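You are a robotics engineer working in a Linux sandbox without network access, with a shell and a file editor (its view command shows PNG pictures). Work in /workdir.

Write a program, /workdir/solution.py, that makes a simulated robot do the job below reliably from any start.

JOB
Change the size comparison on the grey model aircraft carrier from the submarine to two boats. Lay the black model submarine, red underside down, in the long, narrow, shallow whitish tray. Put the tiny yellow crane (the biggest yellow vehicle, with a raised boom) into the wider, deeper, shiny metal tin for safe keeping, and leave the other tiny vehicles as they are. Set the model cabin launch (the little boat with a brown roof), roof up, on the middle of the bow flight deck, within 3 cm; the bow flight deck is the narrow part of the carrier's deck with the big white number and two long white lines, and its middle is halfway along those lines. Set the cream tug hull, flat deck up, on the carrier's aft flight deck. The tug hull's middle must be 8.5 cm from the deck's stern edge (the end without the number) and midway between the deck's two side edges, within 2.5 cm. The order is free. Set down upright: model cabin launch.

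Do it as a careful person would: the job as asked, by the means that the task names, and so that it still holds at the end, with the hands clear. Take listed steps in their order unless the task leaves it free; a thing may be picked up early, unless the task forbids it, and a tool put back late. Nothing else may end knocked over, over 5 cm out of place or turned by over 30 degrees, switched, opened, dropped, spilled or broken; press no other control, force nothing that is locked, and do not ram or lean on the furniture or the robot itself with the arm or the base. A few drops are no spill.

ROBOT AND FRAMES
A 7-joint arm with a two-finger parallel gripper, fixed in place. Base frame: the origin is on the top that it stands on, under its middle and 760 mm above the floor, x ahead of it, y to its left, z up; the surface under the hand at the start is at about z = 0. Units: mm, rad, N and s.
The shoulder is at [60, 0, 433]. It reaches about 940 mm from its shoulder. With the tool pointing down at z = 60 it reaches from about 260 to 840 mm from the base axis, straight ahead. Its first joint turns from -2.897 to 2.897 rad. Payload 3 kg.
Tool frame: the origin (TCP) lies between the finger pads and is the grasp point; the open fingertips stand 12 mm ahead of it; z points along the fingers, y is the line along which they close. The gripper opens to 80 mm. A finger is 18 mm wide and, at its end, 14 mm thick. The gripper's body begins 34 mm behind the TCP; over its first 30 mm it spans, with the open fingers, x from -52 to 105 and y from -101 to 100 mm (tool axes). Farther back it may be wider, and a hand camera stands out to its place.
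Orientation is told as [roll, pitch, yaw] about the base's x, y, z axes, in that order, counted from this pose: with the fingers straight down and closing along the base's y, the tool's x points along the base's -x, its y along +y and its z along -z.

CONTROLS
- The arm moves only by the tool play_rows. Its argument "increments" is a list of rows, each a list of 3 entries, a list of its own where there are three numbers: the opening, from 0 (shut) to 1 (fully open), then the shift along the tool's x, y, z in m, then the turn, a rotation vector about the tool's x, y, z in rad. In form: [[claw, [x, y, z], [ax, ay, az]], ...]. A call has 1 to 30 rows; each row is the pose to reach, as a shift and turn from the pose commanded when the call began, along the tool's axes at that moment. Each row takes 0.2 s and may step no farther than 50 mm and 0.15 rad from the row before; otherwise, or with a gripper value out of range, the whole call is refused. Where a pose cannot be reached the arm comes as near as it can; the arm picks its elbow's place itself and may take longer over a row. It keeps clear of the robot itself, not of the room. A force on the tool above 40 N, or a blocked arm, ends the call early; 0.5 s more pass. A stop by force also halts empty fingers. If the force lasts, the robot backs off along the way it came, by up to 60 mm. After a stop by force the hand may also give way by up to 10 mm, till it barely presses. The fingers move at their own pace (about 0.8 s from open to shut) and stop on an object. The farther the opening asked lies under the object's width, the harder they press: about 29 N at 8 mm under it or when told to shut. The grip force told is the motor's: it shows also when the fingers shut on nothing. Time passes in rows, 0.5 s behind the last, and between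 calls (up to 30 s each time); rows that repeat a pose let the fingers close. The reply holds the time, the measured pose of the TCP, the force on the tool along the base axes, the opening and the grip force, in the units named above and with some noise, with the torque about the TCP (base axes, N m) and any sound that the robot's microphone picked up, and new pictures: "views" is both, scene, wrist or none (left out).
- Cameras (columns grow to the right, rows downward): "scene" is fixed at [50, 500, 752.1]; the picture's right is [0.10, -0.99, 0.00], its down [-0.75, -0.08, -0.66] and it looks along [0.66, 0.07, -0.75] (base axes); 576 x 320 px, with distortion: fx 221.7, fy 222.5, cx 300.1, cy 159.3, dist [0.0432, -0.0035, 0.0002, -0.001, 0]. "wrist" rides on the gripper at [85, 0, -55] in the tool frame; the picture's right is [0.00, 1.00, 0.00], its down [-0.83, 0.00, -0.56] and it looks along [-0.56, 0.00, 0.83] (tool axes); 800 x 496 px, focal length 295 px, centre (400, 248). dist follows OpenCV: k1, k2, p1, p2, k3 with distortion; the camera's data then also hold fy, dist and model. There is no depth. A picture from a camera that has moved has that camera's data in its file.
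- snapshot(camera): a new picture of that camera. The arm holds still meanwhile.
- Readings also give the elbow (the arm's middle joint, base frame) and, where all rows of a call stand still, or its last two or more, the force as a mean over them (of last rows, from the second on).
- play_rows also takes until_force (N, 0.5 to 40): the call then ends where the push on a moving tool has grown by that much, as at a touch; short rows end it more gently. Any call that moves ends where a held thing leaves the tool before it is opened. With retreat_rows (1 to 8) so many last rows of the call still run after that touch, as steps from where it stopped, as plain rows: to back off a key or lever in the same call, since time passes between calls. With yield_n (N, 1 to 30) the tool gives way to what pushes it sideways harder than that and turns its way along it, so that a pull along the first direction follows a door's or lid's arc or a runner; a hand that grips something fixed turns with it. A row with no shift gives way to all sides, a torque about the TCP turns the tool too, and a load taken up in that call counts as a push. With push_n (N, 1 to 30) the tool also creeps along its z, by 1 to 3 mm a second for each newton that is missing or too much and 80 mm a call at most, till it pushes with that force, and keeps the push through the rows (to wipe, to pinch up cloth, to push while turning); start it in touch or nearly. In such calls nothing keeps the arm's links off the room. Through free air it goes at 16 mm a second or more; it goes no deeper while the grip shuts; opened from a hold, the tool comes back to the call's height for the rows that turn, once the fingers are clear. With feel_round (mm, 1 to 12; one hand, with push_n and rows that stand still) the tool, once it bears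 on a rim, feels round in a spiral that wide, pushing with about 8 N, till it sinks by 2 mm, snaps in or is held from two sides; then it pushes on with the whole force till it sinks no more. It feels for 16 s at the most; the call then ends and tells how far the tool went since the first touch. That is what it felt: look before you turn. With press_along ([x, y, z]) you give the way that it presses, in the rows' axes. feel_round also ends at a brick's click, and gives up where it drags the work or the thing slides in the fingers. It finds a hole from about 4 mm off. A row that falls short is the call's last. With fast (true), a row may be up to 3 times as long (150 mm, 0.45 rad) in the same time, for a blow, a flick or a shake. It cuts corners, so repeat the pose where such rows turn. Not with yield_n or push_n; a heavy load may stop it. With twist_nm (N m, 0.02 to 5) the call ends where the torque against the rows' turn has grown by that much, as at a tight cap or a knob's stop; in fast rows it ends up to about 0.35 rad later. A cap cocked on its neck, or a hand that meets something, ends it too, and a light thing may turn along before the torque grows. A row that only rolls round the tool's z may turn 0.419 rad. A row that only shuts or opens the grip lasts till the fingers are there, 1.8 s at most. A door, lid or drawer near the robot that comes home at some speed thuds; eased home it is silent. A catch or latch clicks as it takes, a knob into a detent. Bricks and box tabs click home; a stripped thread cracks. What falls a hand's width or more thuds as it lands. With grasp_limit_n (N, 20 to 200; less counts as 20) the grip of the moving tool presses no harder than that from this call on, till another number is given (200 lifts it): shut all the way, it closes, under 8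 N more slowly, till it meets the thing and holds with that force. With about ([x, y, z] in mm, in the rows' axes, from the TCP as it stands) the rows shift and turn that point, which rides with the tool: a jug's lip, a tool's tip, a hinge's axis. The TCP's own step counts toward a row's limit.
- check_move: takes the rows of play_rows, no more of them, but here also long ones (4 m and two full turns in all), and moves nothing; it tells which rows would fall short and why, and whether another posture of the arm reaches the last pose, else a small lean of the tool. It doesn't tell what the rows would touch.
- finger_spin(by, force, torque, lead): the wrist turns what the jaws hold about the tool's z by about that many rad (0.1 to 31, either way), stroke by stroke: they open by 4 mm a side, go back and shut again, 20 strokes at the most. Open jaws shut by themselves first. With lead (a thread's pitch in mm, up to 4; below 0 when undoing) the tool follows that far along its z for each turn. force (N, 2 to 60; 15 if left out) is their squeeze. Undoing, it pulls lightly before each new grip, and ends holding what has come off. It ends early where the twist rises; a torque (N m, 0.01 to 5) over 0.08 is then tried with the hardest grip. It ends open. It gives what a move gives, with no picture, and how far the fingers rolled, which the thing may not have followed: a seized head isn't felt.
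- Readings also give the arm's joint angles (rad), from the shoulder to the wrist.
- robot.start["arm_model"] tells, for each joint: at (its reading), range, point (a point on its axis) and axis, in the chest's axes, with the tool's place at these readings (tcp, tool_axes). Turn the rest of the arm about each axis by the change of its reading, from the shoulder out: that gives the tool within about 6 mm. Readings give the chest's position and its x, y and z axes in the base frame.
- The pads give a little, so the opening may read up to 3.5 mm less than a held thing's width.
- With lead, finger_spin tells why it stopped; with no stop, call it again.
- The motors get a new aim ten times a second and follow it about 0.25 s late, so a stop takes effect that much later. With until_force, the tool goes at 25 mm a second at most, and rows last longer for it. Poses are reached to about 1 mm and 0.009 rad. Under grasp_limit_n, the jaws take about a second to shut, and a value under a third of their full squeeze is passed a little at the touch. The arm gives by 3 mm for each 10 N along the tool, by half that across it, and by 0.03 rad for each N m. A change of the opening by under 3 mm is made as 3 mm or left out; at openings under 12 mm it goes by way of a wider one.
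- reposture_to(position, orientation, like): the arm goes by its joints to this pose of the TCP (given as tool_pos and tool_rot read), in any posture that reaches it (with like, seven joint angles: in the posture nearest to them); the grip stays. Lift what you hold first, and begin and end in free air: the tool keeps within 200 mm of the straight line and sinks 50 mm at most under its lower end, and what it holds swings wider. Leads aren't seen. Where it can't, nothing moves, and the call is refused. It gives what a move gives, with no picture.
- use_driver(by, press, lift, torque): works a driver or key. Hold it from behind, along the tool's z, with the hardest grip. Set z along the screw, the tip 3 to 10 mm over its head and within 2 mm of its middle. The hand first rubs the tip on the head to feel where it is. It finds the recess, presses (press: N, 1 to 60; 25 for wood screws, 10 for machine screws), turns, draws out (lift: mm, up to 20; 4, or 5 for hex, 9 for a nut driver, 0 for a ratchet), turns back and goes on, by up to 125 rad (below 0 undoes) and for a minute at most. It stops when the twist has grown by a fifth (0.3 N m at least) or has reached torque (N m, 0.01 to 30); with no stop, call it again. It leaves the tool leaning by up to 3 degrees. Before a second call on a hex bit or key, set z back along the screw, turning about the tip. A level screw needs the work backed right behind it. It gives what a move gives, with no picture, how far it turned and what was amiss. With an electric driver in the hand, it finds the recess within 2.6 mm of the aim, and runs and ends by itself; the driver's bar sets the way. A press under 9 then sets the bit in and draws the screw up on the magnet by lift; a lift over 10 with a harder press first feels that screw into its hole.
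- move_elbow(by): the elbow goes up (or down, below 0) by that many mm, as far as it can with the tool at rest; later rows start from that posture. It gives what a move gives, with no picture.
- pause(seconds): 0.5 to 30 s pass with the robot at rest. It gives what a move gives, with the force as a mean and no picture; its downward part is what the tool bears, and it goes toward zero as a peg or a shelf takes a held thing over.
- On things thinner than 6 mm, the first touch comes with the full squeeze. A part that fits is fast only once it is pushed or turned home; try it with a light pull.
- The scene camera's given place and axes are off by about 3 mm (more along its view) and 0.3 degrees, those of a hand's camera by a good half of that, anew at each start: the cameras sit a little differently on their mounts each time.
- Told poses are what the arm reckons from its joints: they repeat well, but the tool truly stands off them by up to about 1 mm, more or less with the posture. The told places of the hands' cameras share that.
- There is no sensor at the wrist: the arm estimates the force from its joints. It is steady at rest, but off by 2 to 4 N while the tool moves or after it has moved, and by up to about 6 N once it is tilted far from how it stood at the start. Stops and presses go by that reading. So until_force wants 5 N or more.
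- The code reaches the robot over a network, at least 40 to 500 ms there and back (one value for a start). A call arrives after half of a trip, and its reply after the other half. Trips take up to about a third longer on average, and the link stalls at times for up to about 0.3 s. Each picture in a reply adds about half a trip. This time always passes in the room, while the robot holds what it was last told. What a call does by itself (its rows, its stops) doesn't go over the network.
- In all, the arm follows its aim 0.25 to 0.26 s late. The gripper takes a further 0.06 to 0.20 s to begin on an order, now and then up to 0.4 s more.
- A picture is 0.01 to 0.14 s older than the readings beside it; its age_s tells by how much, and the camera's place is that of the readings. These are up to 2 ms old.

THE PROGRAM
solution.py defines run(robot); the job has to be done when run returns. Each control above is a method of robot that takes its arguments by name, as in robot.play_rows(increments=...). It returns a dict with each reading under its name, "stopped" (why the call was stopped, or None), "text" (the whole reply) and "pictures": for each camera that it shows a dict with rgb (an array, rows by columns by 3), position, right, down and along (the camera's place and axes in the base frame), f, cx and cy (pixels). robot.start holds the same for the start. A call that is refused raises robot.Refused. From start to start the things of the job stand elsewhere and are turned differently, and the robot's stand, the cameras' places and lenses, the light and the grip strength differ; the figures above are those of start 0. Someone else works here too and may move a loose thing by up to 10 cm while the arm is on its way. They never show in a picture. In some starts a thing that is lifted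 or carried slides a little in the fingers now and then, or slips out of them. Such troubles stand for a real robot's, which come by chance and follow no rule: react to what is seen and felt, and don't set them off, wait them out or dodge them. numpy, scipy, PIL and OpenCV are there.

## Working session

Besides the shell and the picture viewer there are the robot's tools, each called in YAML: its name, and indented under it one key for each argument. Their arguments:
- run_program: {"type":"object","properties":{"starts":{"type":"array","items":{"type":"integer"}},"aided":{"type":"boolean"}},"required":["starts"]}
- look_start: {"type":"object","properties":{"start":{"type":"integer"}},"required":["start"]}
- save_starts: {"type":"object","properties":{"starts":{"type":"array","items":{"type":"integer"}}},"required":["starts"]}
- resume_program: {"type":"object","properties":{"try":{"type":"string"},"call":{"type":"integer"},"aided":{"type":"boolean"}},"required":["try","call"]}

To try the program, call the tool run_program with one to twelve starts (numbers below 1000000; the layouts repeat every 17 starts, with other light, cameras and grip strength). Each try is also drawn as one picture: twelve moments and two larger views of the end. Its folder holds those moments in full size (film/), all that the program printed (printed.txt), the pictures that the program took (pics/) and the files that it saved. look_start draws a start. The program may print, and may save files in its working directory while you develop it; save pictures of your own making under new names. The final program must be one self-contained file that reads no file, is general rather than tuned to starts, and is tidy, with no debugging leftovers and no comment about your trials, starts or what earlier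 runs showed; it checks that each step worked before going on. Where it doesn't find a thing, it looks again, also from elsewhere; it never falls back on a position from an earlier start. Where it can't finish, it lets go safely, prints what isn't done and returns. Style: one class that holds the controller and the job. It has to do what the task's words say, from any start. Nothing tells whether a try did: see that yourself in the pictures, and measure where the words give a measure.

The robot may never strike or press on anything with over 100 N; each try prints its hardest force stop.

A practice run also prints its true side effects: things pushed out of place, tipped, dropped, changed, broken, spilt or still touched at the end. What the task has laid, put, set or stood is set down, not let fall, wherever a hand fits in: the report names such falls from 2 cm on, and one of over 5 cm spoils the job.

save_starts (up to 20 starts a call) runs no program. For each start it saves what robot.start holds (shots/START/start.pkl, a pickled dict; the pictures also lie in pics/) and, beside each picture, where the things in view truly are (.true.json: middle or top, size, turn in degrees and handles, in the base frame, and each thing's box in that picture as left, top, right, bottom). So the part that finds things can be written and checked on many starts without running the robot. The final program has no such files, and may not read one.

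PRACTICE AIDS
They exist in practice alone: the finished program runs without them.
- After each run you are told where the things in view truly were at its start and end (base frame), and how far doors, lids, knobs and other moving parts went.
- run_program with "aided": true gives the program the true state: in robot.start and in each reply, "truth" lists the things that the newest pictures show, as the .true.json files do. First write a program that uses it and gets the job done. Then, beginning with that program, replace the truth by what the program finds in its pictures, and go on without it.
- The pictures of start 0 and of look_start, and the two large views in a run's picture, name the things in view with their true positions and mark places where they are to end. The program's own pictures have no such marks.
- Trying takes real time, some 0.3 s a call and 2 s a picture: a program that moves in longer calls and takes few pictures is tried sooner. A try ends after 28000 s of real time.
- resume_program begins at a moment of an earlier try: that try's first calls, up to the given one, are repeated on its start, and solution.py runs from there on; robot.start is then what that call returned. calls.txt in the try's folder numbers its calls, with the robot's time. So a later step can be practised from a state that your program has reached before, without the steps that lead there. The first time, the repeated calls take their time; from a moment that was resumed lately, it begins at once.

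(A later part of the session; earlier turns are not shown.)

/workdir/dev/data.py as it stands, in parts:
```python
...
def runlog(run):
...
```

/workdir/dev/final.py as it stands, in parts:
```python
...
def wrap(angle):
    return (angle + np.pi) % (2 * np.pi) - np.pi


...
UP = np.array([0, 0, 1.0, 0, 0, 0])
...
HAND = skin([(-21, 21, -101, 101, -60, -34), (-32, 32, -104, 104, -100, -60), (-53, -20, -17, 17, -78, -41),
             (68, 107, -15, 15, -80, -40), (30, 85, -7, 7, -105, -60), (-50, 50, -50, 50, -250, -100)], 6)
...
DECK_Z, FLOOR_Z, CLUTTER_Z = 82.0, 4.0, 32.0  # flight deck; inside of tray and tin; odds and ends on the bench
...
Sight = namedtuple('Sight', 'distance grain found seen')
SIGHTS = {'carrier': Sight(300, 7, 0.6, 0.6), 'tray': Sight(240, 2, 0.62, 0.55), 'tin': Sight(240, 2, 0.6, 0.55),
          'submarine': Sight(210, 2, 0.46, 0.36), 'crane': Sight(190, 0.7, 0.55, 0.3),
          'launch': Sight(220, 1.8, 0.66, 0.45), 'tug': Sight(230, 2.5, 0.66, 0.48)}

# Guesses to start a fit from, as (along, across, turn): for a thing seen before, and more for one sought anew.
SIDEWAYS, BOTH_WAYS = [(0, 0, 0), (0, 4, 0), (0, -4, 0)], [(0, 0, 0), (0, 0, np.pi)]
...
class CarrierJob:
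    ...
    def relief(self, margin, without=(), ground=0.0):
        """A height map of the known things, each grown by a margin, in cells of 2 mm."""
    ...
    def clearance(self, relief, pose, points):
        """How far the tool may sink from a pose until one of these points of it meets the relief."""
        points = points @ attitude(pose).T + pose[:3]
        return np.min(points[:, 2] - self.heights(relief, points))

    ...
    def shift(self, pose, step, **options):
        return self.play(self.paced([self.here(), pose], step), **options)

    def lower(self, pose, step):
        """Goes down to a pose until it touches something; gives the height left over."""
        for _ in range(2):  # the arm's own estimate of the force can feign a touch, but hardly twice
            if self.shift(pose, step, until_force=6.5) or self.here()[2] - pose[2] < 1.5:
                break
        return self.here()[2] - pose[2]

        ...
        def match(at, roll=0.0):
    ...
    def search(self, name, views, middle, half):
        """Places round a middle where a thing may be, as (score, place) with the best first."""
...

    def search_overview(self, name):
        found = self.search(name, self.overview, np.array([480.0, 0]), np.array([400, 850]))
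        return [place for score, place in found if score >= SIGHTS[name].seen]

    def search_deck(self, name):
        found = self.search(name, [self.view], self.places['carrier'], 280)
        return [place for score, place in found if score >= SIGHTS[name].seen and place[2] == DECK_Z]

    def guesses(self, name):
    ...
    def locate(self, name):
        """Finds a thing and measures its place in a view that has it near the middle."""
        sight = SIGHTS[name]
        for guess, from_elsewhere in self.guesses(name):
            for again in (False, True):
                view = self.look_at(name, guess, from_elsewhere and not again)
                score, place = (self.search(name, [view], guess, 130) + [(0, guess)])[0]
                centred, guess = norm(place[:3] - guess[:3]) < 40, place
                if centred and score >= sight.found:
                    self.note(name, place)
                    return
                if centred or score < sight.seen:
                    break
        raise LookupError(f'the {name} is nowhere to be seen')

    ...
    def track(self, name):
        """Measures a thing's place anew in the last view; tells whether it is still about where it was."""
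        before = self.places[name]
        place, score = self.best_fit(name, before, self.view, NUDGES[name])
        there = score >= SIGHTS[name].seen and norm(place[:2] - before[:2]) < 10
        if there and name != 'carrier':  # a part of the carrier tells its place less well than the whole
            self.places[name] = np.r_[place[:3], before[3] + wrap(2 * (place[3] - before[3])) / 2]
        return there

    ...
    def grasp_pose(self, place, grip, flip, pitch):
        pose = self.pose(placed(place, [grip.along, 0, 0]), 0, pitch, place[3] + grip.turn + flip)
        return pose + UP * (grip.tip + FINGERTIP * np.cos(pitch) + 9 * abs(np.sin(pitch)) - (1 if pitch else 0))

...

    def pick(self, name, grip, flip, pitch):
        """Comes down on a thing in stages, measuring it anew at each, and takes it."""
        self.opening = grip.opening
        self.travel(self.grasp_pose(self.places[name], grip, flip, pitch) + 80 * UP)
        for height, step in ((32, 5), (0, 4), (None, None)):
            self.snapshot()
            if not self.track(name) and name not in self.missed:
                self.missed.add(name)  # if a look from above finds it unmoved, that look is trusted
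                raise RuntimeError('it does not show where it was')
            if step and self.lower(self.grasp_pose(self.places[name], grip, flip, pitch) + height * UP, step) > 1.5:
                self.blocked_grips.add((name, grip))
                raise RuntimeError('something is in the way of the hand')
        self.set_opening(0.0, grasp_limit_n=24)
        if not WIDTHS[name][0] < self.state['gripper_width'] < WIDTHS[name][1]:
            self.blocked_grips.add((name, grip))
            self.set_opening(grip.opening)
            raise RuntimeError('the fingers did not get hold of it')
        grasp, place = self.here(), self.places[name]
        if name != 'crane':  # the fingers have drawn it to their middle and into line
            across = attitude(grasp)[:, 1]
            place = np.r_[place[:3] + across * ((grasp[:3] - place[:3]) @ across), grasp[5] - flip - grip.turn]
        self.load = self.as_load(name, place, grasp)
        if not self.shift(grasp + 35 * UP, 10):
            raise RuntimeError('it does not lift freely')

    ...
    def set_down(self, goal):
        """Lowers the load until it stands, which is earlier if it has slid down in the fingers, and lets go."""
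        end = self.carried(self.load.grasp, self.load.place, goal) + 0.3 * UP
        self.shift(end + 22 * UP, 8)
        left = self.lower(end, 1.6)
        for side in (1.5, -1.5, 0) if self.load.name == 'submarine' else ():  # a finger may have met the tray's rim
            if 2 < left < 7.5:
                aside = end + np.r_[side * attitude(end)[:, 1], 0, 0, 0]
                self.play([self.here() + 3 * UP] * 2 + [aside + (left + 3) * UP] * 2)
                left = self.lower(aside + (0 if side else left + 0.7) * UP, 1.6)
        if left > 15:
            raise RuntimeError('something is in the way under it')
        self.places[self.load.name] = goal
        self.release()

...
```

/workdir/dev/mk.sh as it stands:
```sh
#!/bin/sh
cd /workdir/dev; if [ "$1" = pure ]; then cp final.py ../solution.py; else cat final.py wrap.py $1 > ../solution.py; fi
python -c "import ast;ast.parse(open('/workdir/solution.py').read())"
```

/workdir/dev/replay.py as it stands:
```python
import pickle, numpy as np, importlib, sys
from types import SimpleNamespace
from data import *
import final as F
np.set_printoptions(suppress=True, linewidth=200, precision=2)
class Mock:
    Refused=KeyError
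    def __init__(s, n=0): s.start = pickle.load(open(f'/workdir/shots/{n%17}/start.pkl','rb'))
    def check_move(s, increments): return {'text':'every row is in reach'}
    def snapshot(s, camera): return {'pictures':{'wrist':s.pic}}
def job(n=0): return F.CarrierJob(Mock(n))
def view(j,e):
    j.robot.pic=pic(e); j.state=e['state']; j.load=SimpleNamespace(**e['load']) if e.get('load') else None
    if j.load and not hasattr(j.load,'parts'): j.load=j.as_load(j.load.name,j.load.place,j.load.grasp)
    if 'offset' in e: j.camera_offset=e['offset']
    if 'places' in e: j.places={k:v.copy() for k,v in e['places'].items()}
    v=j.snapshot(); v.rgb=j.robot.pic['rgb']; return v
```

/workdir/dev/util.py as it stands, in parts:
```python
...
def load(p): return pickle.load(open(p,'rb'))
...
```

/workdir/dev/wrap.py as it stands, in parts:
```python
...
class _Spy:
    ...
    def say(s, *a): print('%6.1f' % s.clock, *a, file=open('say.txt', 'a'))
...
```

```bash
cd /workdir/runs/013_start50; awk '$1>495 && $1<530' say.txt | grep -v 'TRUTH moved tiny' | cut -c1-200; awk '{ if ($0 ~ /./) print }' calls.txt | awk -F'[ :]' '1' | grep -n '' | sed -n '1,3p'; grep -nE ' (50[0-9]|51[0-9]|52[0-6])\.[0-9]' calls.txt | cut -c1-220 | head -20; cd /workdir/dev; python - <<'E'
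from replay import *
L=runlog('013_start50')
for i,e in enumerate(L):
    if 495<e['state']['clock']<530: print(i+1,e['tag'],e['state']['clock'],e['state']['tool_pos'],e['state']['tool_rot'],e['state']['joint angles'],e['state']['elbow'],{k:v.round(2).tolist() for k,v in e['places'].items() if k in('carrier','crane')})
E
```

```text
 496.4 search#102 submarine 1 0.69 [307.04 255.29   4.     1.73] err [-0.5  1.1  2. ] 0° tilt 9 rival ['0.00'] cpu 2.0
 496.4    roll 9
 496.4    TRUTH now submarine [308.0, 256.0, 21.0] -81.0 9
 496.4 track#102 tray True 0.86 d 0.2 err [ 0.8 -0.3  0. ] -179° tilt None
 500.9 search#103 crane 1 0.68 [498.82 462.24   0.    -0.22] err [ 2.8 -2.6  8. ] 37° tilt 99 rival ['0.51', '0.21'] cpu 1.5
 500.9    TRUTH now crane [499.0, 466.0, 3.0] 103.0 99
 504.6 search#104 tin 1 0.76 [303.03 423.19   0.     0.21] err [0.1 0.8 0. ] 179° tilt 0 rival ['0.44', '0.43'] cpu 0.3
 504.6 plan crane tin 55 (array([-1. ,  0. ,  2.5, 23. ,  0. ]), 0, -18, array([303. , 423.2,   4. ,   3.3])) cpu 0.4
 510.9 track#105 crane True 0.38 d 2.7 err [ 0.4 -3.8  8. ] 41° tilt 99
 513.9 track#106 crane True 0.19 d 1.1 err [-4.9 -3.9  8. ] -35° tilt 99
 520.0    TRUTH moved bow flight deck/top [652.0, 630.0, 82.0] -90.0 -> [708.0, 654.0, 82.0] -100.0 None
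 520.0    TRUTH moved tug hull [637.0, 266.0, 92.0] -90.0 -> [625.0, 297.0, 92.0] -100.0 0
 520.0    TRUTH moved aft flight deck/top [638.0, 265.0, 82.0] -90.0 -> [629.0, 297.0, 82.0] -100.0 None
 525.6    TRUTH moved bow flight deck/top [708.0, 654.0, 82.0] -100.0 -> [829.0, 632.0, 57.0] -118.0 None
 525.6    TRUTH moved tug hull [625.0, 297.0, 92.0] -100.0 -> [677.0, 318.0, 98.0] -119.0 14
 525.6    TRUTH moved aft flight deck/top [629.0, 297.0, 82.0] -100.0 -> [646.0, 318.0, 95.0] -118.0 None
 525.6    STOP stopped in row 25: the force on the tool changed by as much as was ask [492.8, 470.5, 20.3] [-0.3, 0.2, 0.3] 23.2 None
 527.1    STOP stopped in row 5: the force on the tool changed by as much as was aske [493.1, 470.8, 19.6] [-0.7, -0.8, 1.0] 23.2 None
 527.1 LET_GO RuntimeError('something is in the way of the hand') None
1:1 5.2 s play_rows
2:2 5.3 s snapshot
3:3 7.6 s play_rows
284:284 500.9 s play_rows
285:285 501.0 s snapshot
286:286 504.6 s play_rows
287:287 504.7 s snapshot
288:288 505.6 s check_move
289:289 510.9 s play_rows
290:290 511.0 s snapshot
291:291 513.9 s play_rows
292:292 514.0 s snapshot
293:293 520.0 s play_rows
294:294 525.6 s play_rows
102 locate:submarine 496.4 [305.8, 294.0, 121.5] [-0.003, 0.601, 1.585] [1.161, 0.456, -0.161, 2.388, -0.34, 0.845, -0.291] [156.9, 189.0, 680.9] {'carrier': [636.78, 455.12, 82.0, 1.57], 'crane': [498.01, 463.22, 0.0, -0.3]}
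103 locate:crane 500.9 [496.6, 502.9, 120.7] [0.014, 0.595, 1.606] [1.035, 1.131, -0.136, 1.075, -0.22, 1.433, -0.571] [232.9, 270.1, 492.9] {'carrier': [636.78, 455.12, 82.0, 1.57], 'crane': [498.01, 463.22, 0.0, -0.3]}
104 locate:tin 504.6 [291.2, 460.9, 145.8] [-0.014, 0.595, 1.833] [1.283, 0.632, -0.075, 1.936, -0.34, 1.093, -0.387] [138.0, 241.0, 640.2] {'carrier': [636.78, 455.12, 82.0, 1.57], 'crane': [498.82, 462.24, 0.0, -0.22]}
105 pick:crane:32 510.9 [497.5, 463.2, 95.1] [-0.007, -0.312, -0.223] [1.4, 0.909, -0.531, 1.897, 0.328, 0.34, 0.991] [151.1, 282.0, 571.1] {'carrier': [636.78, 455.12, 82.0, 1.57], 'crane': [498.82, 462.24, 0.0, -0.22]}
106 pick:crane:0 513.9 [493.2, 467.8, 46.9] [0.003, -0.316, -0.901] [1.485, 1.134, -0.646, 1.667, 0.497, 0.649, 1.602] [135.9, 309.0, 507.1] {'carrier': [636.78, 455.12, 82.0, 1.57], 'crane': [493.82, 467.74, 0.0, -0.9]}
```

```bash
cd /workdir/runs; python - <<'E'
import re,glob,numpy as np
from collections import defaultdict
S=defaultdict(list)
for f in sorted(glob.glob('01[0-2]*/say.txt')+glob.glob('008*/say.txt')):
    for l in open(f):
        m=re.match(r'\s*\S+ (search|track)#\d+ (\w+) (\S+) .*?err \[\s*(\S+)\s+(\S+)\s+(\S+)\s*\] (\S+)° tilt (\S+)',l)
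        if m and m[2] in('crane','launch','tug','submarine') and abs(float(m[4]))<8 and abs(float(m[5]))<8 and m[3] in ('1','True') and m[8] not in('None',) and int(m[8])<10:
            S[m[2],m[1]].append(abs((int(m[7])+90)%180-90))
for k in sorted(S): print(k,len(S[k]),np.percentile(S[k],[50,90,97,100]))
E
```

```text
('crane', 'search') 86 [3. 5. 6. 7.]
('crane', 'track') 69 [3. 5. 6. 7.]
('launch', 'search') 72 [1. 1. 1. 2.]
('launch', 'track') 107 [1. 1. 2. 2.]
('submarine', 'search') 89 [0. 0. 0. 0.]
('submarine', 'track') 57 [0. 0. 0. 0.]
('tug', 'search') 77 [1.   2.   2.72 3.  ]
('tug', 'track') 102 [1. 2. 3. 6.]
```

```bash
cd /workdir/dev; python - <<'E'
s=open('final.py').read()
def rep(a,b):
    global s
    assert s.count(a)==1,(s.count(a),a)
    s=s.replace(a,b)
rep("'submarine': Sight(210, 2, 0.46, 0.36), 'crane': Sight(190, 0.7, 0.55, 0.3),","'submarine': Sight(210, 2, 0.38, 0.34), 'crane': Sight(190, 0.7, 0.62, 0.36),")
rep("""        there = score >= SIGHTS[name].seen and norm(place[:2] - before[:2]) < 10
        if there and name != 'carrier':  # a part of the carrier tells its place less well than the whole
            self.places[name] = np.r_[place[:3], before[3] + wrap(2 * (place[3] - before[3])) / 2]
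""","""        turn = wrap(2 * (place[3] - before[3])) / 2
        there = score >= SIGHTS[name].seen and norm(place[:2] - before[:2]) < 10 and abs(turn) < 0.25
        if there and name != 'carrier':  # a part of the carrier tells its place less well than the whole
            self.places[name] = np.r_[place[:3], before[3] + turn]
""")
rep("""    def pick(self, name, grip, flip, pitch):
""","""    def check_room(self, name, pose):
        if self.clearance(self.relief(1, [name]), pose, HAND) < 0:
            raise RuntimeError('the hand has no room as things stand now')

    def pick(self, name, grip, flip, pitch):
""")
rep("""            if step and self.lower(self.grasp_pose(self.places[name], grip, flip, pitch) + height * UP, step) > 1.5:
""","""            grasp = self.grasp_pose(self.places[name], grip, flip, pitch)
            self.check_room(name, grasp)
            if step and self.lower(grasp + height * UP, step) > 1.5:
""")
rep("""        self.shift(end + 22 * UP, 8)
""","""        self.check_room(self.load.name, end)
        self.shift(end + 22 * UP, 8)
""")
rep("""    def search_overview(self, name):
        found = self.search(name, self.overview, np.array([480.0, 0]), np.array([400, 850]))
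        return [place for score, place in found if score >= SIGHTS[name].seen]

    def search_deck(self, name):
        found = self.search(name, [self.view], self.places['carrier'], 280)
        return [place for score, place in found if score >= SIGHTS[name].seen and place[2] == DECK_Z]
""","""    def search_overview(self, name):
        found = self.search(name, self.overview, np.array([480.0, 0]), np.array([400, 850]))
        return [place for score, place in found if score >= WORTH_A_LOOK * SIGHTS[name].seen]

    def search_deck(self, name):
        found = self.search(name, [self.view], self.places['carrier'], 280)
        return [place for score, place in found if score >= WORTH_A_LOOK * SIGHTS[name].seen and place[2] == DECK_Z]
""")
rep("""                if centred or score < sight.seen:
""","""                if centred or score < WORTH_A_LOOK * sight.seen:
""")
rep("""'tug': Sight(230, 2.5, 0.66, 0.48)}
""","""'tug': Sight(230, 2.5, 0.66, 0.48)}
WORTH_A_LOOK = 0.6  # from this share of the latter score on, a place is looked at more closely
""")
open('final.py','w').write(s)
E
./mk.sh; tail -5 ../solution.py
```

```text
    def let_go(s):
        s.robot.say('LET_GO', repr(_sys.exc_info()[1]), s.load and s.load.name); super().let_go()
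def run(robot):
    np.set_printoptions(suppress=True, linewidth=200)
    spy = _Spy(robot); spy.job = _Dev(spy); spy.job.run()
```

run_program:
  starts: [51,52,53,54,55,56,57,58,59]
  aided: true

```text
start 51: the program ran to its end; ended at 241 s after 129 calls; force stops 0; side effects: none; picture: runs/014_start51/film.png
truly, at the start (base frame, mm): model submarine middle [619.0, 215.0, 99.0], turned -87.0 degrees; weighing tray top [324.0, 156.0, 1.0], turned -86.0 degrees; tiny crash crane middle [623.0, 388.0, 92.0], turned -90.0 degrees; offcut tin middle [394.0, 483.0, 14.0], turned -64.0 degrees; model cabin launch middle [249.0, 443.0, 16.0], turned -90.0 degrees; bow flight deck top [652.0, 580.0, 82.0], turned -90.0 degrees; tug hull middle [362.0, 682.0, 10.0], turned -85.0 degrees; aft flight deck top [638.0, 215.0, 82.0], turned -90.0 degrees; frigate hull middle [180.0, 640.0, 9.0], turned -93.0 degrees; destroyer hull middle [250.0, 650.0, 9.0], turned -78.0 degrees; tiny jet middle [190.0, 222.0, 4.0], turned -90.0 degrees; spare runner middle [190.0, 220.0, 2.0], turned -90.0 degrees
truly, at the end (base frame, mm): model submarine middle [325.0, 155.0, 21.0], turned -86.0 degrees; weighing tray top [324.0, 157.0, 1.0], turned -86.0 degrees; tiny crash crane middle [396.0, 483.0, 14.0], turned -43.0 degrees; offcut tin middle [394.0, 483.0, 14.0], turned -64.0 degrees; tug hull middle [639.0, 213.0, 92.0], turned -89.0 degrees; aft flight deck top [638.0, 215.0, 82.0], turned -90.0 degrees; short dark pinned offcut middle [537.0, 225.0, 4.0], turned -90.0 degrees; thick dark runner with an end pin middle [531.0, 188.0, 5.0], turned -90.0 degrees; dark T-shaped runner middle [521.0, 205.0, 5.0], turned -90.0 degrees; very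 thin light sprue rod middle [514.0, 193.0, 4.0], turned -90.0 degrees; plain light sprue rod middle [529.0, 140.0, 4.0], turned -90.0 degrees; light runner with three pins middle [518.0, 155.0, 5.0], turned -90.0 degrees; long light runner with a short branch middle [508.0, 180.0, 5.0], turned -90.0 degrees; short light pinned offcut middle [500.0, 200.0, 4.0], turned -90.0 degrees; long light runner with a long branch middle [497.0, 186.0, 5.0], turned -90.0 degrees; short thin dark sprue rod middle [498.0, 227.0, 4.0], turned -90.0 degrees
truly, parts that move: dial turns from 0 (shut) to 355 (open) degrees: 0 at the start, 0 to 0 on the way, 0 at the end; booklet cover turns from 0 (shut) to 180 (open) degrees: -0 at the start, -0 to -0 on the way, -0 at the end; turntable platter turns from 0 (shut) to 360 (open) degrees: -0 at the start, -0 to -0 on the way, -0 at the end; kitchen scale tare button slides from 0 (shut) to 2 (open) mm: -0 at the start, -0 to -0 on the way, -0 at the end
submarine: it does not show where it was
Done: submarine in the tray, crane in the tin, launch on the bow deck, tug hull on the aft deck.

start 52: the program ran to its end; ended at 330 s after 167 calls; force stops 0; side effects: none; picture: runs/014_start52/film.png
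truly, at the start (base frame, mm): model submarine middle [619.0, 165.0, 99.0], turned -87.0 degrees; weighing tray top [320.0, 162.0, 1.0], turned 87.0 degrees; tiny crash crane middle [623.0, 338.0, 92.0], turned -90.0 degrees; offcut tin middle [389.0, 455.0, 14.0], turned -88.0 degrees; model cabin launch middle [238.0, 159.0, 16.0], turned -90.0 degrees; bow flight deck top [652.0, 530.0, 82.0], turned -90.0 degrees; tug hull middle [355.0, 587.0, 10.0], turned -85.0 degrees; aft flight deck top [638.0, 165.0, 82.0], turned -90.0 degrees; weighing tray middle [320.0, 162.0, 7.0], turned 87.0 degrees; tiny jet middle [190.0, 172.0, 4.0], turned -90.0 degrees; spare runner middle [190.0, 170.0, 2.0], turned -90.0 degrees; tiny folded-wing radar plane middle [505.0, 353.0, 12.0], turned -90.0 degrees; tiny narrow delta jet middle [497.0, 386.0, 9.0], turned -90.0 degrees; sprue corner middle [497.0, 212.0, 2.0], turned -90.0 degrees; tiny wide-winged bomber middle [548.0, 370.0, 28.0], turned -90.0 degrees; tiny short-winged fighter middle [498.0, 424.0, 8.0], turned -90.0 degrees
truly, at the end (base frame, mm): model submarine middle [320.0, 161.0, 21.0], turned -93.0 degrees; weighing tray top [320.0, 162.0, 1.0], turned 87.0 degrees; tiny crash crane middle [390.0, 453.0, 14.0], turned -69.0 degrees; offcut tin middle [389.0, 455.0, 14.0], turned -88.0 degrees; model cabin launch middle [654.0, 528.0, 98.0], turned -89.0 degrees; bow flight deck top [652.0, 530.0, 82.0], turned -90.0 degrees; tug hull middle [637.0, 167.0, 92.0], turned -90.0 degrees; aft flight deck top [638.0, 165.0, 82.0], turned -90.0 degrees; short dark pinned offcut middle [537.0, 175.0, 4.0], turned -90.0 degrees; thick dark runner with an end pin middle [531.0, 138.0, 5.0], turned -90.0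 degrees; dark T-shaped runner middle [521.0, 155.0, 5.0], turned -90.0 degrees; very thin light sprue rod middle [514.0, 143.0, 4.0], turned -90.0 degrees; long light runner with a short branch middle [508.0, 130.0, 5.0], turned -90.0 degrees; light runner with three pins middle [518.0, 105.0, 5.0], turned -90.0 degrees; plain light sprue rod middle [529.0, 90.0, 4.0], turned -90.0 degrees; short light pinned offcut middle [500.0, 150.0, 4.0], turned -90.0 degrees
truly, parts that move: dial turns from 0 (shut) to 355 (open) degrees: 0 at the start, 0 to 0 on the way, 0 at the end; booklet cover turns from 0 (shut) to 180 (open) degrees: -0 at the start, -0 to -0 on the way, -0 at the end; kitchen scale tare button slides from 0 (shut) to 2 (open) mm: -0 at the start, -0 to -0 on the way, -0 at the end
Done: submarine in the tray, crane in the tin, launch on the bow deck, tug hull on the aft deck.

start 53: the program ran to its end; ended at 230 s after 112 calls; force stops 0; side effects: none; picture: runs/014_start53/film.png
truly, at the start (base frame, mm): model submarine middle [619.0, 265.0, 99.0], turned -87.0 degrees; weighing tray top [290.0, 229.0, 1.0], turned 105.0 degrees; tiny crash crane middle [623.0, 438.0, 92.0], turned -90.0 degrees; offcut tin middle [350.0, 530.0, 14.0], turned 0.0 degrees; model cabin launch middle [418.0, 354.0, 16.0], turned -90.0 degrees; bow flight deck top [652.0, 630.0, 82.0], turned -90.0 degrees; tug hull middle [372.0, 746.0, 10.0], turned -85.0 degrees; aft flight deck top [638.0, 265.0, 82.0], turned -90.0 degrees; dial middle [520.0, -160.0, 48.0], turned to 0.0 degrees (shut 0.0, open 355.0); booklet cover middle [464.0, 180.0, 3.0], turned to -0.0 degrees (shut 0.0, open 180.0); instruction booklet middle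 [464.0, 180.0, 1.0], turned -91.0 degrees; plain light sprue rod middle [529.0, 190.0, 4.0], turned -90.0 degrees; light runner with three pins middle [518.0, 205.0, 5.0], turned -90.0 degrees; stubby thick light offcut middle [490.0, 212.0, 5.0], turned -90.0 degrees; thin dark sprue rod middle [497.0, 214.0, 4.0], turned -87.0 degrees; kitchen timer middle [520.0, -160.0, 17.0], turned -90.0 degrees
truly, at the end (base frame, mm): model submarine middle [290.0, 229.0, 21.0], turned -75.0 degrees; weighing tray top [289.0, 229.0, 1.0], turned 105.0 degrees; tiny crash crane middle [351.0, 530.0, 14.0], turned -25.0 degrees; offcut tin middle [350.0, 530.0, 14.0], turned 0.0 degrees; model cabin launch middle [655.0, 630.0, 98.0], turned 50.0 degrees; bow flight deck top [652.0, 630.0, 82.0], turned -90.0 degrees; tug hull middle [638.0, 265.0, 92.0], turned -90.0 degrees; aft flight deck top [638.0, 265.0, 82.0], turned -90.0 degrees; thick dark runner with an end pin middle [531.0, 238.0, 5.0], turned -90.0 degrees; short dark pinned offcut middle [537.0, 275.0, 4.0], turned -90.0 degrees; dark T-shaped runner middle [521.0, 255.0, 5.0], turned -90.0 degrees; very thin light sprue rod middle [514.0, 243.0, 4.0], turned -90.0 degrees; plain light sprue rod middle [529.0, 190.0, 4.0], turned -90.0 degrees; light runner with three pins middle [518.0, 205.0, 5.0], turned -90.0 degrees; long light runner with a short branch middle [508.0, 230.0, 5.0], turned -90.0 degrees; short light pinned offcut middle [500.0, 250.0, 4.0], turned -90.0 degrees
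truly, parts that move: dial turns from 0 (shut) to 355 (open) degrees: 0 at the start, 0 to 0 on the way, 0 at the end; booklet cover turns from 0 (shut) to 180 (open) degrees: -0 at the start, -0 to -0 on the way, -0 at the end; kitchen scale tare button slides from 0 (shut) to 2 (open) mm: -0 at the start, -0 to -0 on the way, -0 at the end
Done: submarine in the tray, crane in the tin, launch on the bow deck, tug hull on the aft deck.

start 54: the program ran to its end; ended at 205 s after 108 calls; force stops 0; side effects: none; picture: runs/014_start54/film.png
truly, at the start (base frame, mm): model submarine middle [619.0, 265.0, 99.0], turned -87.0 degrees; weighing tray top [347.0, 310.0, 1.0], turned 95.0 degrees; tiny crash crane middle [623.0, 438.0, 92.0], turned -90.0 degrees; offcut tin middle [303.0, 516.0, 14.0], turned -87.0 degrees; model cabin launch middle [206.0, 429.0, 16.0], turned -90.0 degrees; bow flight deck top [652.0, 630.0, 82.0], turned -90.0 degrees; tug hull middle [434.0, 683.0, 10.0], turned -85.0 degrees; aft flight deck top [638.0, 265.0, 82.0], turned -90.0 degrees; weighing tray middle [347.0, 310.0, 7.0], turned 95.0 degrees; tiny jet middle [190.0, 272.0, 4.0], turned -90.0 degrees; spare runner middle [190.0, 270.0, 2.0], turned -90.0 degrees; sprue corner middle [497.0, 312.0, 2.0], turned -90.0 degrees; long light runner with a long branch middle [497.0, 236.0, 5.0], turned -90.0 degrees; stubby thick light offcut middle [490.0, 212.0, 5.0], turned -90.0 degrees; booklet cover middle [464.0, 180.0, 3.0], turned to -0.0 degrees (shut 0.0, open 180.0); instruction booklet middle [464.0, 180.0, 1.0], turned -91.0 degrees
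truly, at the end (base frame, mm): model submarine middle [348.0, 310.0, 21.0], turned -85.0 degrees; weighing tray top [348.0, 310.0, 1.0], turned 95.0 degrees; tiny crash crane middle [303.0, 517.0, 14.0], turned -111.0 degrees; offcut tin middle [303.0, 516.0, 14.0], turned -87.0 degrees; model cabin launch middle [654.0, 629.0, 98.0], turned 50.0 degrees; tug hull middle [638.0, 264.0, 92.0], turned -90.0 degrees; aft flight deck top [638.0, 265.0, 82.0], turned -90.0 degrees; thick dark runner with an end pin middle [531.0, 238.0, 5.0], turned -90.0 degrees; short dark pinned offcut middle [537.0, 275.0, 4.0], turned -90.0 degrees; dark T-shaped runner middle [521.0, 255.0, 5.0], turned -90.0 degrees; very thin light sprue rod middle [514.0, 243.0, 4.0], turned -90.0 degrees; plain light sprue rod middle [529.0, 190.0, 4.0], turned -90.0 degrees; light runner with three pins middle [518.0, 205.0, 5.0], turned -90.0 degrees; long light runner with a short branch middle [508.0, 230.0, 5.0], turned -90.0 degrees; short light pinned offcut middle [500.0, 250.0, 4.0], turned -90.0 degrees; long light runner with a long branch middle [497.0, 236.0, 5.0], turned -90.0 degrees
truly, parts that move: booklet cover turns from 0 (shut) to 180 (open) degrees: -0 at the start, -0 to -0 on the way, -0 at the end; dial turns from 0 (shut) to 355 (open) degrees: 0 at the start, 0 to 0 on the way, 0 at the end; turntable platter turns from 0 (shut) to 360 (open) degrees: -0 at the start, -0 to -0 on the way, -0 at the end; kitchen scale tare button slides from 0 (shut) to 2 (open) mm: -0 at the start, -0 to -0 on the way, -0 at the end
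Done: submarine in the tray, crane in the tin, launch on the bow deck, tug hull on the aft deck.

start 55: the program ran to its end; ended at 258 s after 108 calls; force stops 0; side effects: none; picture: runs/014_start55/film.png
truly, at the start (base frame, mm): model submarine middle [619.0, 215.0, 99.0], turned -87.0 degrees; weighing tray top [301.0, 200.0, 1.0], turned -125.0 degrees; tiny crash crane middle [623.0, 388.0, 92.0], turned -90.0 degrees; offcut tin middle [223.0, 393.0, 14.0], turned 97.0 degrees; model cabin launch middle [389.0, 447.0, 16.0], turned -90.0 degrees; bow flight deck top [652.0, 580.0, 82.0], turned -90.0 degrees; tug hull middle [369.0, 591.0, 10.0], turned -85.0 degrees; aft flight deck top [638.0, 215.0, 82.0], turned -90.0 degrees; sprue corner middle [497.0, 263.0, 2.0], turned -90.0 degrees; short light pinned offcut middle [500.0, 200.0, 4.0], turned -90.0 degrees; thin dark sprue rod middle [492.0, 185.0, 4.0], turned -90.0 degrees; long light runner with a long branch middle [497.0, 186.0, 5.0], turned -90.0 degrees; stubby thick light offcut middle [490.0, 162.0, 5.0], turned -90.0 degrees; long light runner with a short branch middle [508.0, 180.0, 5.0], turned -90.0 degrees; dark T-shaped runner middle [521.0, 205.0, 5.0], turned -90.0 degrees; weighing tray middle [301.0, 200.0, 7.0], turned -125.0 degrees
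truly, at the end (base frame, mm): model submarine middle [302.0, 201.0, 21.0], turned -125.0 degrees; weighing tray top [301.0, 200.0, 1.0], turned -124.0 degrees; offcut tin middle [223.0, 393.0, 14.0], turned 97.0 degrees; tug hull middle [638.0, 215.0, 92.0], turned -90.0 degrees; aft flight deck top [638.0, 215.0, 82.0], turned -90.0 degrees; short dark pinned offcut middle [537.0, 225.0, 4.0], turned -90.0 degrees; thick dark runner with an end pin middle [531.0, 188.0, 5.0], turned -90.0 degrees; dark T-shaped runner middle [521.0, 205.0, 5.0], turned -90.0 degrees; very thin light sprue rod middle [514.0, 194.0, 4.0], turned -90.0 degrees; light runner with three pins middle [518.0, 155.0, 5.0], turned -90.0 degrees; plain light sprue rod middle [529.0, 141.0, 4.0], turned -90.0 degrees; long light runner with a short branch middle [508.0, 180.0, 5.0], turned -90.0 degrees; short light pinned offcut middle [500.0, 200.0, 4.0], turned -90.0 degrees; long light runner with a long branch middle [497.0, 186.0, 5.0], turned -90.0 degrees; short thin dark sprue rod middle [498.0, 227.0, 4.0], turned -90.0 degrees; thin dark sprue rod middle [492.0, 185.0, 4.0], turned -90.0 degrees
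truly, parts that move: dial turns from 0 (shut) to 355 (open) degrees: 0 at the start, 0 to 0 on the way, 0 at the end; booklet cover turns from 0 (shut) to 180 (open) degrees: -0 at the start, -0 to -0 on the way, -0 at the end; kitchen scale tare button slides from 0 (shut) to 2 (open) mm: -0 at the start, -0 to -0 on the way, -0 at the end
submarine: it slipped out of the fingers
Done: submarine in the tray, crane in the tin, launch on the bow deck, tug hull on the aft deck.

start 56: the program ran to its end; ended at 262 s after 127 calls; force stops 0; side effects: none; picture: runs/014_start56/film.png
truly, at the start (base frame, mm): model submarine middle [590.0, -286.0, 99.0], turned -132.0 degrees; weighing tray top [310.0, -75.0, 1.0], turned 54.0 degrees; tiny crash crane middle [716.0, -166.0, 92.0], turned -135.0 degrees; offcut tin middle [537.0, 152.0, 14.0], turned -45.0 degrees; model cabin launch middle [363.0, -128.0, 16.0], turned -135.0 degrees; bow flight deck top [871.0, -51.0, 82.0], turned -135.0 degrees; tug hull middle [748.0, 218.0, 10.0], turned -130.0 degrees; aft flight deck top [603.0, -299.0, 82.0], turned -135.0 degrees; frigate hull middle [580.0, 325.0, 9.0], turned -138.0 degrees; destroyer hull middle [636.0, 283.0, 9.0], turned -123.0 degrees; tiny jet middle [291.0, 23.0, 4.0], turned -135.0 degrees; spare runner middle [290.0, 21.0, 2.0], turned -135.0 degrees
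truly, at the end (base frame, mm): model submarine middle [310.0, -72.0, 21.0], turned 54.0 degrees; weighing tray top [311.0, -74.0, 1.0], turned 54.0 degrees; offcut tin middle [537.0, 152.0, 14.0], turned -45.0 degrees; model cabin launch middle [873.0, -49.0, 98.0], turned 45.0 degrees; bow flight deck top [871.0, -51.0, 82.0], turned -135.0 degrees; tug hull middle [603.0, -299.0, 92.0], turned -135.0 degrees; aft flight deck top [603.0, -299.0, 82.0], turned -135.0 degrees; short dark pinned offcut middle [539.0, -220.0, 4.0], turned -135.0 degrees; thick dark runner with an end pin middle [508.0, -242.0, 5.0], turned -135.0 degrees; dark T-shaped runner middle [513.0, -223.0, 5.0], turned -135.0 degrees; very thin light sprue rod middle [501.0, -227.0, 4.0], turned -135.0 degrees; long light runner with a short branch middle [486.0, -232.0, 5.0], turned -135.0 degrees; light runner with three pins middle [476.0, -256.0, 5.0], turned -135.0 degrees; plain light sprue rod middle [474.0, -275.0, 4.0], turned -135.0 degrees; short light pinned offcut middle [496.0, -212.0, 4.0], turned -135.0 degrees; long light runner with a long branch middle [483.0, -219.0, 5.0], turned -135.0 degrees
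truly, parts that move: booklet cover turns from 0 (shut) to 180 (open) degrees: -0 at the start, -0 to -0 on the way, -0 at the end; middle table drawer slides from 0 (shut) to 310 (open) mm: 0 at the start, 0 to 0 on the way, 0 at the end; turntable platter turns from 0 (shut) to 360 (open) degrees: -0 at the start, -0 to -0 on the way, -0 at the end; kitchen scale tare button slides from 0 (shut) to 2 (open) mm: -0 at the start, -0 to -0 on the way, -0 at the end
submarine: it does not show where it was
Done: submarine in the tray, crane in the tin, launch on the bow deck, tug hull on the aft deck.

start 57: the program ran to its end; ended at 251 s after 118 calls; force stops 0; side effects: none; picture: runs/014_start57/film.png
truly, at the start (base frame, mm): model submarine middle [619.0, 265.0, 99.0], turned -87.0 degrees; weighing tray top [310.0, 200.0, 1.0], turned -90.0 degrees; tiny crash crane middle [623.0, 438.0, 92.0], turned -90.0 degrees; offcut tin middle [343.0, 457.0, 14.0], turned -110.0 degrees; model cabin launch middle [233.0, 551.0, 16.0], turned -90.0 degrees; bow flight deck top [652.0, 630.0, 82.0], turned -90.0 degrees; tug hull middle [371.0, 650.0, 10.0], turned -85.0 degrees; aft flight deck top [638.0, 265.0, 82.0], turned -90.0 degrees; tiny jet middle [190.0, 272.0, 4.0], turned -90.0 degrees; spare runner middle [190.0, 270.0, 2.0], turned -90.0 degrees; tiny folded-wing radar plane middle [505.0, 453.0, 12.0], turned -90.0 degrees; tiny narrow delta jet middle [497.0, 486.0, 9.0], turned -90.0 degrees; tiny short-winged fighter middle [498.0, 524.0, 8.0], turned -90.0 degrees; aircraft sprue middle [524.0, 506.0, 18.0], turned -90.0 degrees; weighing tray middle [310.0, 200.0, 7.0], turned -90.0 degrees; tiny wide-winged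 bomber middle [548.0, 470.0, 28.0], turned -90.0 degrees
truly, at the end (base frame, mm): model submarine middle [310.0, 201.0, 21.0], turned -90.0 degrees; weighing tray top [310.0, 200.0, 1.0], turned -90.0 degrees; tiny crash crane middle [343.0, 457.0, 14.0], turned 45.0 degrees; offcut tin middle [343.0, 457.0, 14.0], turned -110.0 degrees; tug hull middle [638.0, 265.0, 92.0], turned -91.0 degrees; aft flight deck top [638.0, 265.0, 82.0], turned -90.0 degrees; thick dark runner with an end pin middle [531.0, 238.0, 5.0], turned -90.0 degrees; short dark pinned offcut middle [537.0, 275.0, 4.0], turned -90.0 degrees; dark T-shaped runner middle [521.0, 255.0, 5.0], turned -90.0 degrees; very thin light sprue rod middle [514.0, 243.0, 4.0], turned -90.0 degrees; plain light sprue rod middle [529.0, 190.0, 4.0], turned -90.0 degrees; light runner with three pins middle [518.0, 205.0, 5.0], turned -90.0 degrees; long light runner with a short branch middle [508.0, 230.0, 5.0], turned -90.0 degrees; short light pinned offcut middle [500.0, 250.0, 4.0], turned -90.0 degrees; long light runner with a long branch middle [497.0, 236.0, 5.0], turned -90.0 degrees; short thin dark sprue rod middle [498.0, 277.0, 4.0], turned -90.0 degrees
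truly, parts that move: dial turns from 0 (shut) to 355 (open) degrees: 0 at the start, 0 to 0 on the way, 0 at the end; booklet cover turns from 0 (shut) to 180 (open) degrees: -0 at the start, -0 to -0 on the way, -0 at the end; turntable platter turns from 0 (shut) to 360 (open) degrees: -0 at the start, -0 to -0 on the way, -0 at the end; kitchen scale tare button slides from 0 (shut) to 2 (open) mm: -0 at the start, -0 to -0 on the way, -0 at the end
Done: submarine in the tray, crane in the tin, launch on the bow deck, tug hull on the aft deck.

start 58: the program ran to its end; ended at 239 s after 113 calls; force stops 0; side effects: none; picture: runs/014_start58/film.png
truly, at the start (base frame, mm): model submarine middle [619.0, 215.0, 99.0], turned -87.0 degrees; weighing tray top [290.0, 170.0, 1.0], turned -88.0 degrees; tiny crash crane middle [623.0, 388.0, 92.0], turned -90.0 degrees; offcut tin middle [207.0, 454.0, 14.0], turned -82.0 degrees; model cabin launch middle [456.0, 281.0, 16.0], turned -90.0 degrees; bow flight deck top [652.0, 580.0, 82.0], turned -90.0 degrees; tug hull middle [401.0, 545.0, 10.0], turned -85.0 degrees; aft flight deck top [638.0, 215.0, 82.0], turned -90.0 degrees; sprue corner middle [497.0, 262.0, 2.0], turned -90.0 degrees; dark T-shaped runner middle [521.0, 205.0, 5.0], turned -90.0 degrees; short light pinned offcut middle [500.0, 200.0, 4.0], turned -90.0 degrees; sprue stub middle [501.0, 324.0, 2.0], turned -90.0 degrees; long light runner with a long branch middle [497.0, 186.0, 5.0], turned -90.0 degrees; very thin light sprue rod middle [514.0, 193.0, 4.0], turned -90.0 degrees; sprue stub middle [514.0, 327.0, 2.0], turned -90.0 degrees; thin dark sprue rod middle [492.0, 185.0, 4.0], turned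 -90.0 degrees
truly, at the end (base frame, mm): model submarine middle [290.0, 170.0, 21.0], turned -88.0 degrees; weighing tray top [291.0, 170.0, 1.0], turned -88.0 degrees; offcut tin middle [207.0, 454.0, 14.0], turned -82.0 degrees; tug hull middle [639.0, 215.0, 92.0], turned -90.0 degrees; aft flight deck top [638.0, 215.0, 82.0], turned -90.0 degrees; short dark pinned offcut middle [537.0, 225.0, 4.0], turned -90.0 degrees; thick dark runner with an end pin middle [531.0, 188.0, 5.0], turned -90.0 degrees; dark T-shaped runner middle [521.0, 205.0, 5.0], turned -90.0 degrees; very thin light sprue rod middle [514.0, 193.0, 4.0], turned -90.0 degrees; plain light sprue rod middle [529.0, 140.0, 4.0], turned -90.0 degrees; light runner with three pins middle [518.0, 155.0, 5.0], turned -90.0 degrees; long light runner with a short branch middle [508.0, 180.0, 5.0], turned -90.0 degrees; short light pinned offcut middle [500.0, 200.0, 4.0], turned -90.0 degrees; long light runner with a long branch middle [497.0, 186.0, 5.0], turned -90.0 degrees; short thin dark sprue rod middle [498.0, 227.0, 4.0], turned -90.0 degrees; thin dark sprue rod middle [497.0, 164.0, 4.0], turned -87.0 degrees
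truly, parts that move: dial turns from 0 (shut) to 355 (open) degrees: 0 at the start, 0 to 0 on the way, 0 at the end; booklet cover turns from 0 (shut) to 180 (open) degrees: -0 at the start, -0 to -0 on the way, -0 at the end; turntable platter turns from 0 (shut) to 360 (open) degrees: -0 at the start, -0 to -0 on the way, -0 at the end
Done: submarine in the tray, crane in the tin, launch on the bow deck, tug hull on the aft deck.

start 59: the program ran to its end; ended at 231 s after 121 calls; force stops 0; side effects: none; picture: runs/014_start59/film.png
truly, at the start (base frame, mm): model submarine middle [625.0, -250.0, 99.0], turned -132.0 degrees; weighing tray top [402.0, -52.0, 1.0], turned 62.0 degrees; tiny crash crane middle [751.0, -131.0, 92.0], turned -135.0 degrees; offcut tin middle [668.0, 141.0, 14.0], turned -60.0 degrees; model cabin launch middle [587.0, -20.0, 16.0], turned -135.0 degrees; bow flight deck top [907.0, -15.0, 82.0], turned -135.0 degrees; tug hull middle [798.0, 268.0, 10.0], turned -130.0 degrees; aft flight deck top [639.0, -264.0, 82.0], turned -135.0 degrees; tiny jet middle [327.0, 58.0, 4.0], turned -135.0 degrees; spare runner middle [325.0, 57.0, 2.0], turned -135.0 degrees; frigate hull middle [615.0, 361.0, 9.0], turned -138.0 degrees; destroyer hull middle [672.0, 318.0, 9.0], turned -123.0 degrees; weighing tray middle [402.0, -52.0, 7.0], turned 62.0 degrees
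truly, at the end (base frame, mm): model submarine middle [402.0, -53.0, 21.0], turned -119.0 degrees; weighing tray top [402.0, -52.0, 1.0], turned 62.0 degrees; tiny crash crane middle [667.0, 141.0, 14.0], turned -84.0 degrees; offcut tin middle [668.0, 141.0, 14.0], turned -60.0 degrees; tug hull middle [638.0, -264.0, 92.0], turned -135.0 degrees; aft flight deck top [639.0, -264.0, 82.0], turned -135.0 degrees; short dark pinned offcut middle [574.0, -185.0, 4.0], turned -135.0 degrees; thick dark runner with an end pin middle [543.0, -207.0, 5.0], turned -135.0 degrees; dark T-shaped runner middle [549.0, -187.0, 5.0], turned -135.0 degrees; very thin light sprue rod middle [536.0, -191.0, 4.0], turned -135.0 degrees; plain light sprue rod middle [509.0, -239.0, 4.0], turned -135.0 degrees; light runner with three pins middle [511.0, -221.0, 5.0], turned -135.0 degrees; long light runner with a short branch middle [522.0, -197.0, 5.0], turned -135.0 degrees; short light pinned offcut middle [531.0, -177.0, 4.0], turned -135.0 degrees; long light runner with a long branch middle [519.0, -184.0, 5.0], turned -135.0 degrees; short thin dark sprue rod middle [548.0, -156.0, 4.0], turned -135.0 degrees
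truly, parts that move: booklet cover turns from 0 (shut) to 180 (open) degrees: -0 at the start, -0 to -0 on the way, -0 at the end; kitchen scale tare button slides from 0 (shut) to 2 (open) mm: -0 at the start, -0 to -0 on the way, -0 at the end
Done: submarine in the tray, crane in the tin, launch on the bow deck, tug hull on the aft deck.
```

```bash
cd /workdir/dev; python summ.py 014 | cut -c1-170 | head -90
```

```text
== 014_start51  240.3
     46.5    TRUTH moved model submarine [619.0, 215.0, 99.0] -87.0 -> [626.0, 282.0, 99.0] -88.0 3
     46.5 track#8 submarine False 0.00 d 3.0 err [-64.1   9.4   1. ] 2° tilt 3
     46.5 LET_GO RuntimeError('it does not show where it was') None
     80.2    STOP row 10: touch [325.1, 139.4, 29.7] [-0.3, -0.8, 2.3] 17.1 None
     82.4    STOP row 7: touche [324.5, 138.8, 23.2] [1.9, 0.5, 2.9] 17.1 None
     85.3    STOP row 5: touche [323.7, 138.9, 23.2] [1.3, -0.1, 1.8] 17.1 None
     86.6    STOP row 3: touche [323.5, 139.1, 23.2] [0.5, -0.1, 1.8] 17.1 None
     89.5    STOP row 5: touche [326.4, 139.3, 23.2] [0.7, 0.7, 1.4] 17.1 None
     90.9    STOP row 3: touche [326.6, 139.2, 23.2] [1.7, 1.2, 0.0] 17.1 None
    230.8 track#39 tin False 0.50 d 0.7 err [-1.8  1.3  0. ] -179° tilt 0
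== 014_start52  329.7
  BAD   11.5 search#4 tray 4 0.54 [693.76 595.73   0.     1.55] err [ 452.7 -350.6    0. ] 1° tilt None rival ['0.53', '0.49'] cpu 4.1
  BAD   50.1 search#8 tray 1 0.47 [633.94 535.14   0.     1.65] err [ 389.1 -294.     0. ] 7° tilt None rival ['0.45', '0.40'] cpu 0.5
  BAD   52.5 search#9 tray 1 0.49 [654.76 518.     0.     1.55] err [ 373.  -315.7    0. ] 1° tilt None rival ['0.49', '0.48'] cpu 0.5
  BAD   55.8 search#10 tray 1 0.43 [635.64 511.92   0.     1.65] err [ 366.  -296.9    0. ] 7° tilt None rival ['0.35', '0.35'] cpu 0.5
  BAD   58.0 search#11 tray 1 0.52 [654.51 526.97   0.     1.55] err [ 382. -315.    0.] 1° tilt None rival ['0.51', '0.51'] cpu 0.5
  BAD   58.0 search#11 tray 4 0.54 [693.76 595.73   0.     1.55] err [ 452.7 -350.6    0. ] 1° tilt None rival ['0.53', '0.49'] cpu 4.0
  BAD   65.3 search#12 tray 1 0.45 [633.58 535.97   0.     1.65] err [ 389.9 -293.6    0. ] 7° tilt None rival ['0.42', '0.41'] cpu 0.5
  BAD   67.6 search#13 tray 1 0.47 [661.38 539.74   0.     1.65] err [ 395.1 -321.1    0. ] 7° tilt None rival ['0.47', '0.46'] cpu 0.4
  BAD   69.8 search#14 tray 1 0.45 [633.66 536.31   0.     1.65] err [ 390.2 -293.6    0. ] 7° tilt None rival ['0.42', '0.41'] cpu 0.4
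  BAD   72.0 search#15 tray 1 0.49 [654.26 516.2    0.     1.55] err [ 371.2 -315.3    0. ] 1° tilt None rival ['0.47', '0.44'] cpu 0.4
  BAD   91.4 search#20 tray 5 0.56 [724.65 570.14   0.     1.64] err [ 428.8 -382.7    0. ] 7° tilt None rival ['0.55', '0.49'] cpu 4.0
  BAD  104.6 search#21 tray 1 0.48 [622.86 524.14   0.     1.65] err [ 377.5 -283.5    0. ] 7° tilt None rival ['0.48', '0.46'] cpu 0.5
  BAD  106.9 search#22 tray 1 0.49 [666.89 524.71   0.     1.64] err [ 380.4 -327.4    0. ] 7° tilt None rival ['0.48', '0.46'] cpu 0.4
    188.7 track#35 tin False 0.46 d 2.8 err [-1.3 -0.4  0. ] -179° tilt 0
    196.9 plan launch carrier 55 None cpu 0.0
    196.9 plan launch bench 110 (array([ 0. ,  1.6, 15.5, 34. , 60. ]), 0, -10, array([270.1, 363.8,   0. ,   1. ])) cpu 0.5
    320.1 track#57 tin False 0.51 d 0.8 err [-1.9 -1.8  0. ] 179° tilt 0
== 014_start53  229.5
    119.0 track#19 tin False 0.48 d 0.5 err [ 0.5 -0.1  0. ] 0° tilt 0
== 014_start54  205.3
== 014_start55  257.1
     74.9    STOP row 1: the held thing left the tool; the commanded pose is  [304.5, 203.7, 43.2] [0.2, 0.1, -0.2] 0.0 None
     74.9 LET_GO RuntimeError('it slipped out of the fingers') None
    131.7    STOP row 15: touch [221.2, 391.4, 21.3] [0.2, 2.2, 0.1] 3.9 None
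    133.5    STOP row 3: touche [221.2, 391.4, 21.3] [0.5, 2.3, 0.3] 3.9 None
== 014_start56  261.6
     51.3    TRUTH moved model submarine [590.0, -286.0, 99.0] -132.0 -> [637.0, -242.0, 99.0] -132.0 7
     51.3 track#9 submarine False 0.00 d 1.2 err [-63.1   6.    1. ] 0° tilt 7
     51.3 LET_GO RuntimeError('it does not show where it was') None
     99.3    STOP row 11: touch [306.5, -78.5, 29.9] [-0.2, 0.7, 0.3] 16.2 None
    100.7    STOP row 3: touche [306.7, -78.5, 29.9] [-0.8, 0.8, 1.0] 16.2 None
== 014_start57  250.0
     70.4    STOP row 13: touch [310.1, 205.7, 27.7] [0.7, -0.8, 1.6] 16.3 None
     71.9    STOP row 3: touche [309.6, 205.3, 27.7] [0.4, -0.2, 2.8] 16.3 None
     75.2    STOP row 5: touche [308.3, 206.0, 27.8] [0.0, -0.7, 2.6] 16.3 None
     76.7    STOP row 4: touche [308.0, 205.8, 27.8] [-0.4, -1.2, 2.8] 16.3 None
     80.1    STOP row 5: touche [311.1, 205.5, 27.9] [-0.1, -1.5, 1.4] 16.3 None
     81.7    STOP row 4: touche [311.5, 205.1, 27.9] [0.8, -1.5, 0.5] 16.3 None
== 014_start58  238.9
== 014_start59  230.4
     66.1    STOP row 15: touch [405.1, -48.3, 26.2] [-1.3, -0.8, -1.0] 17.1 None
     67.4    STOP row 3: touche [405.5, -48.3, 26.1] [-1.9, 0.1, -0.1] 17.1 None
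     70.4    STOP row 5: touche [404.1, -47.7, 26.1] [-0.4, 0.0, 0.4] 17.1 None
     71.7    STOP row 3: touche [403.6, -47.0, 26.1] [-0.7, -1.0, 0.2] 17.1 None
     74.5    STOP row 4: touche [405.9, -49.3, 26.3] [-0.5, -1.8, -1.4] 17.1 None
     75.7    STOP row 3: touche [406.2, -49.3, 26.2] [-1.3, -1.2, -0.2] 17.1 None
    221.2 track#35 tin False 0.53 d 0.6 err [ 0.9 -0.2  0. ] -179° tilt 0
('carrier', 'close') min [0.79, 0.81, 0.83] rival [0.2, 0.21]
('carrier', 'survey') min [0.83, 0.84, 0.85] rival [0.31, 0.36]
('carrier', 'track') min [0.62, 0.62, 0.62] rival 
('crane', 'close') min [0.91, 0.92, 0.92] rival [0.47, 0.48]
('crane', 'track') min [0.34, 0.35, 0.37] rival 
('launch', 'close') min [0.78, 0.79, 0.82] rival [0.47, 0.52]
('launch', 'survey') min [0.73, 0.74, 0.77] rival [0.64, 0.7]
('launch', 'track') min [0.69, 0.72, 0.76] rival 
('submarine', 'close') min [0.13, 0.3, 0.63] rival [0.28, 0.35]
('submarine', 'track') min [0.46, 0.63, 0.64] rival 
('tin', 'close') min [0.64, 0.64, 0.71] rival [0.52, 0.55]
('tin', 'survey') min [0.7, 0.71, 0.73] rival [0.58, 0.64]
('tin', 'track') min [0.48, 0.49, 0.49] rival 
('tray', 'close') min [0.68, 0.76, 0.78] rival [0.7, 0.7]
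('tray', 'survey') min [0.59, 0.7, 0.7] rival [0.65, 0.68]
('tray', 'track') min [0.56, 0.56, 0.65] rival 
('tug', 'close') min [0.71, 0.71, 0.71] rival [0.58, 0.6]
('tug', 'survey') min [0.79, 0.86, 0.87] rival [0.65, 0.65]
('tug', 'track') min [0.45, 0.46, 0.49] rival 
```

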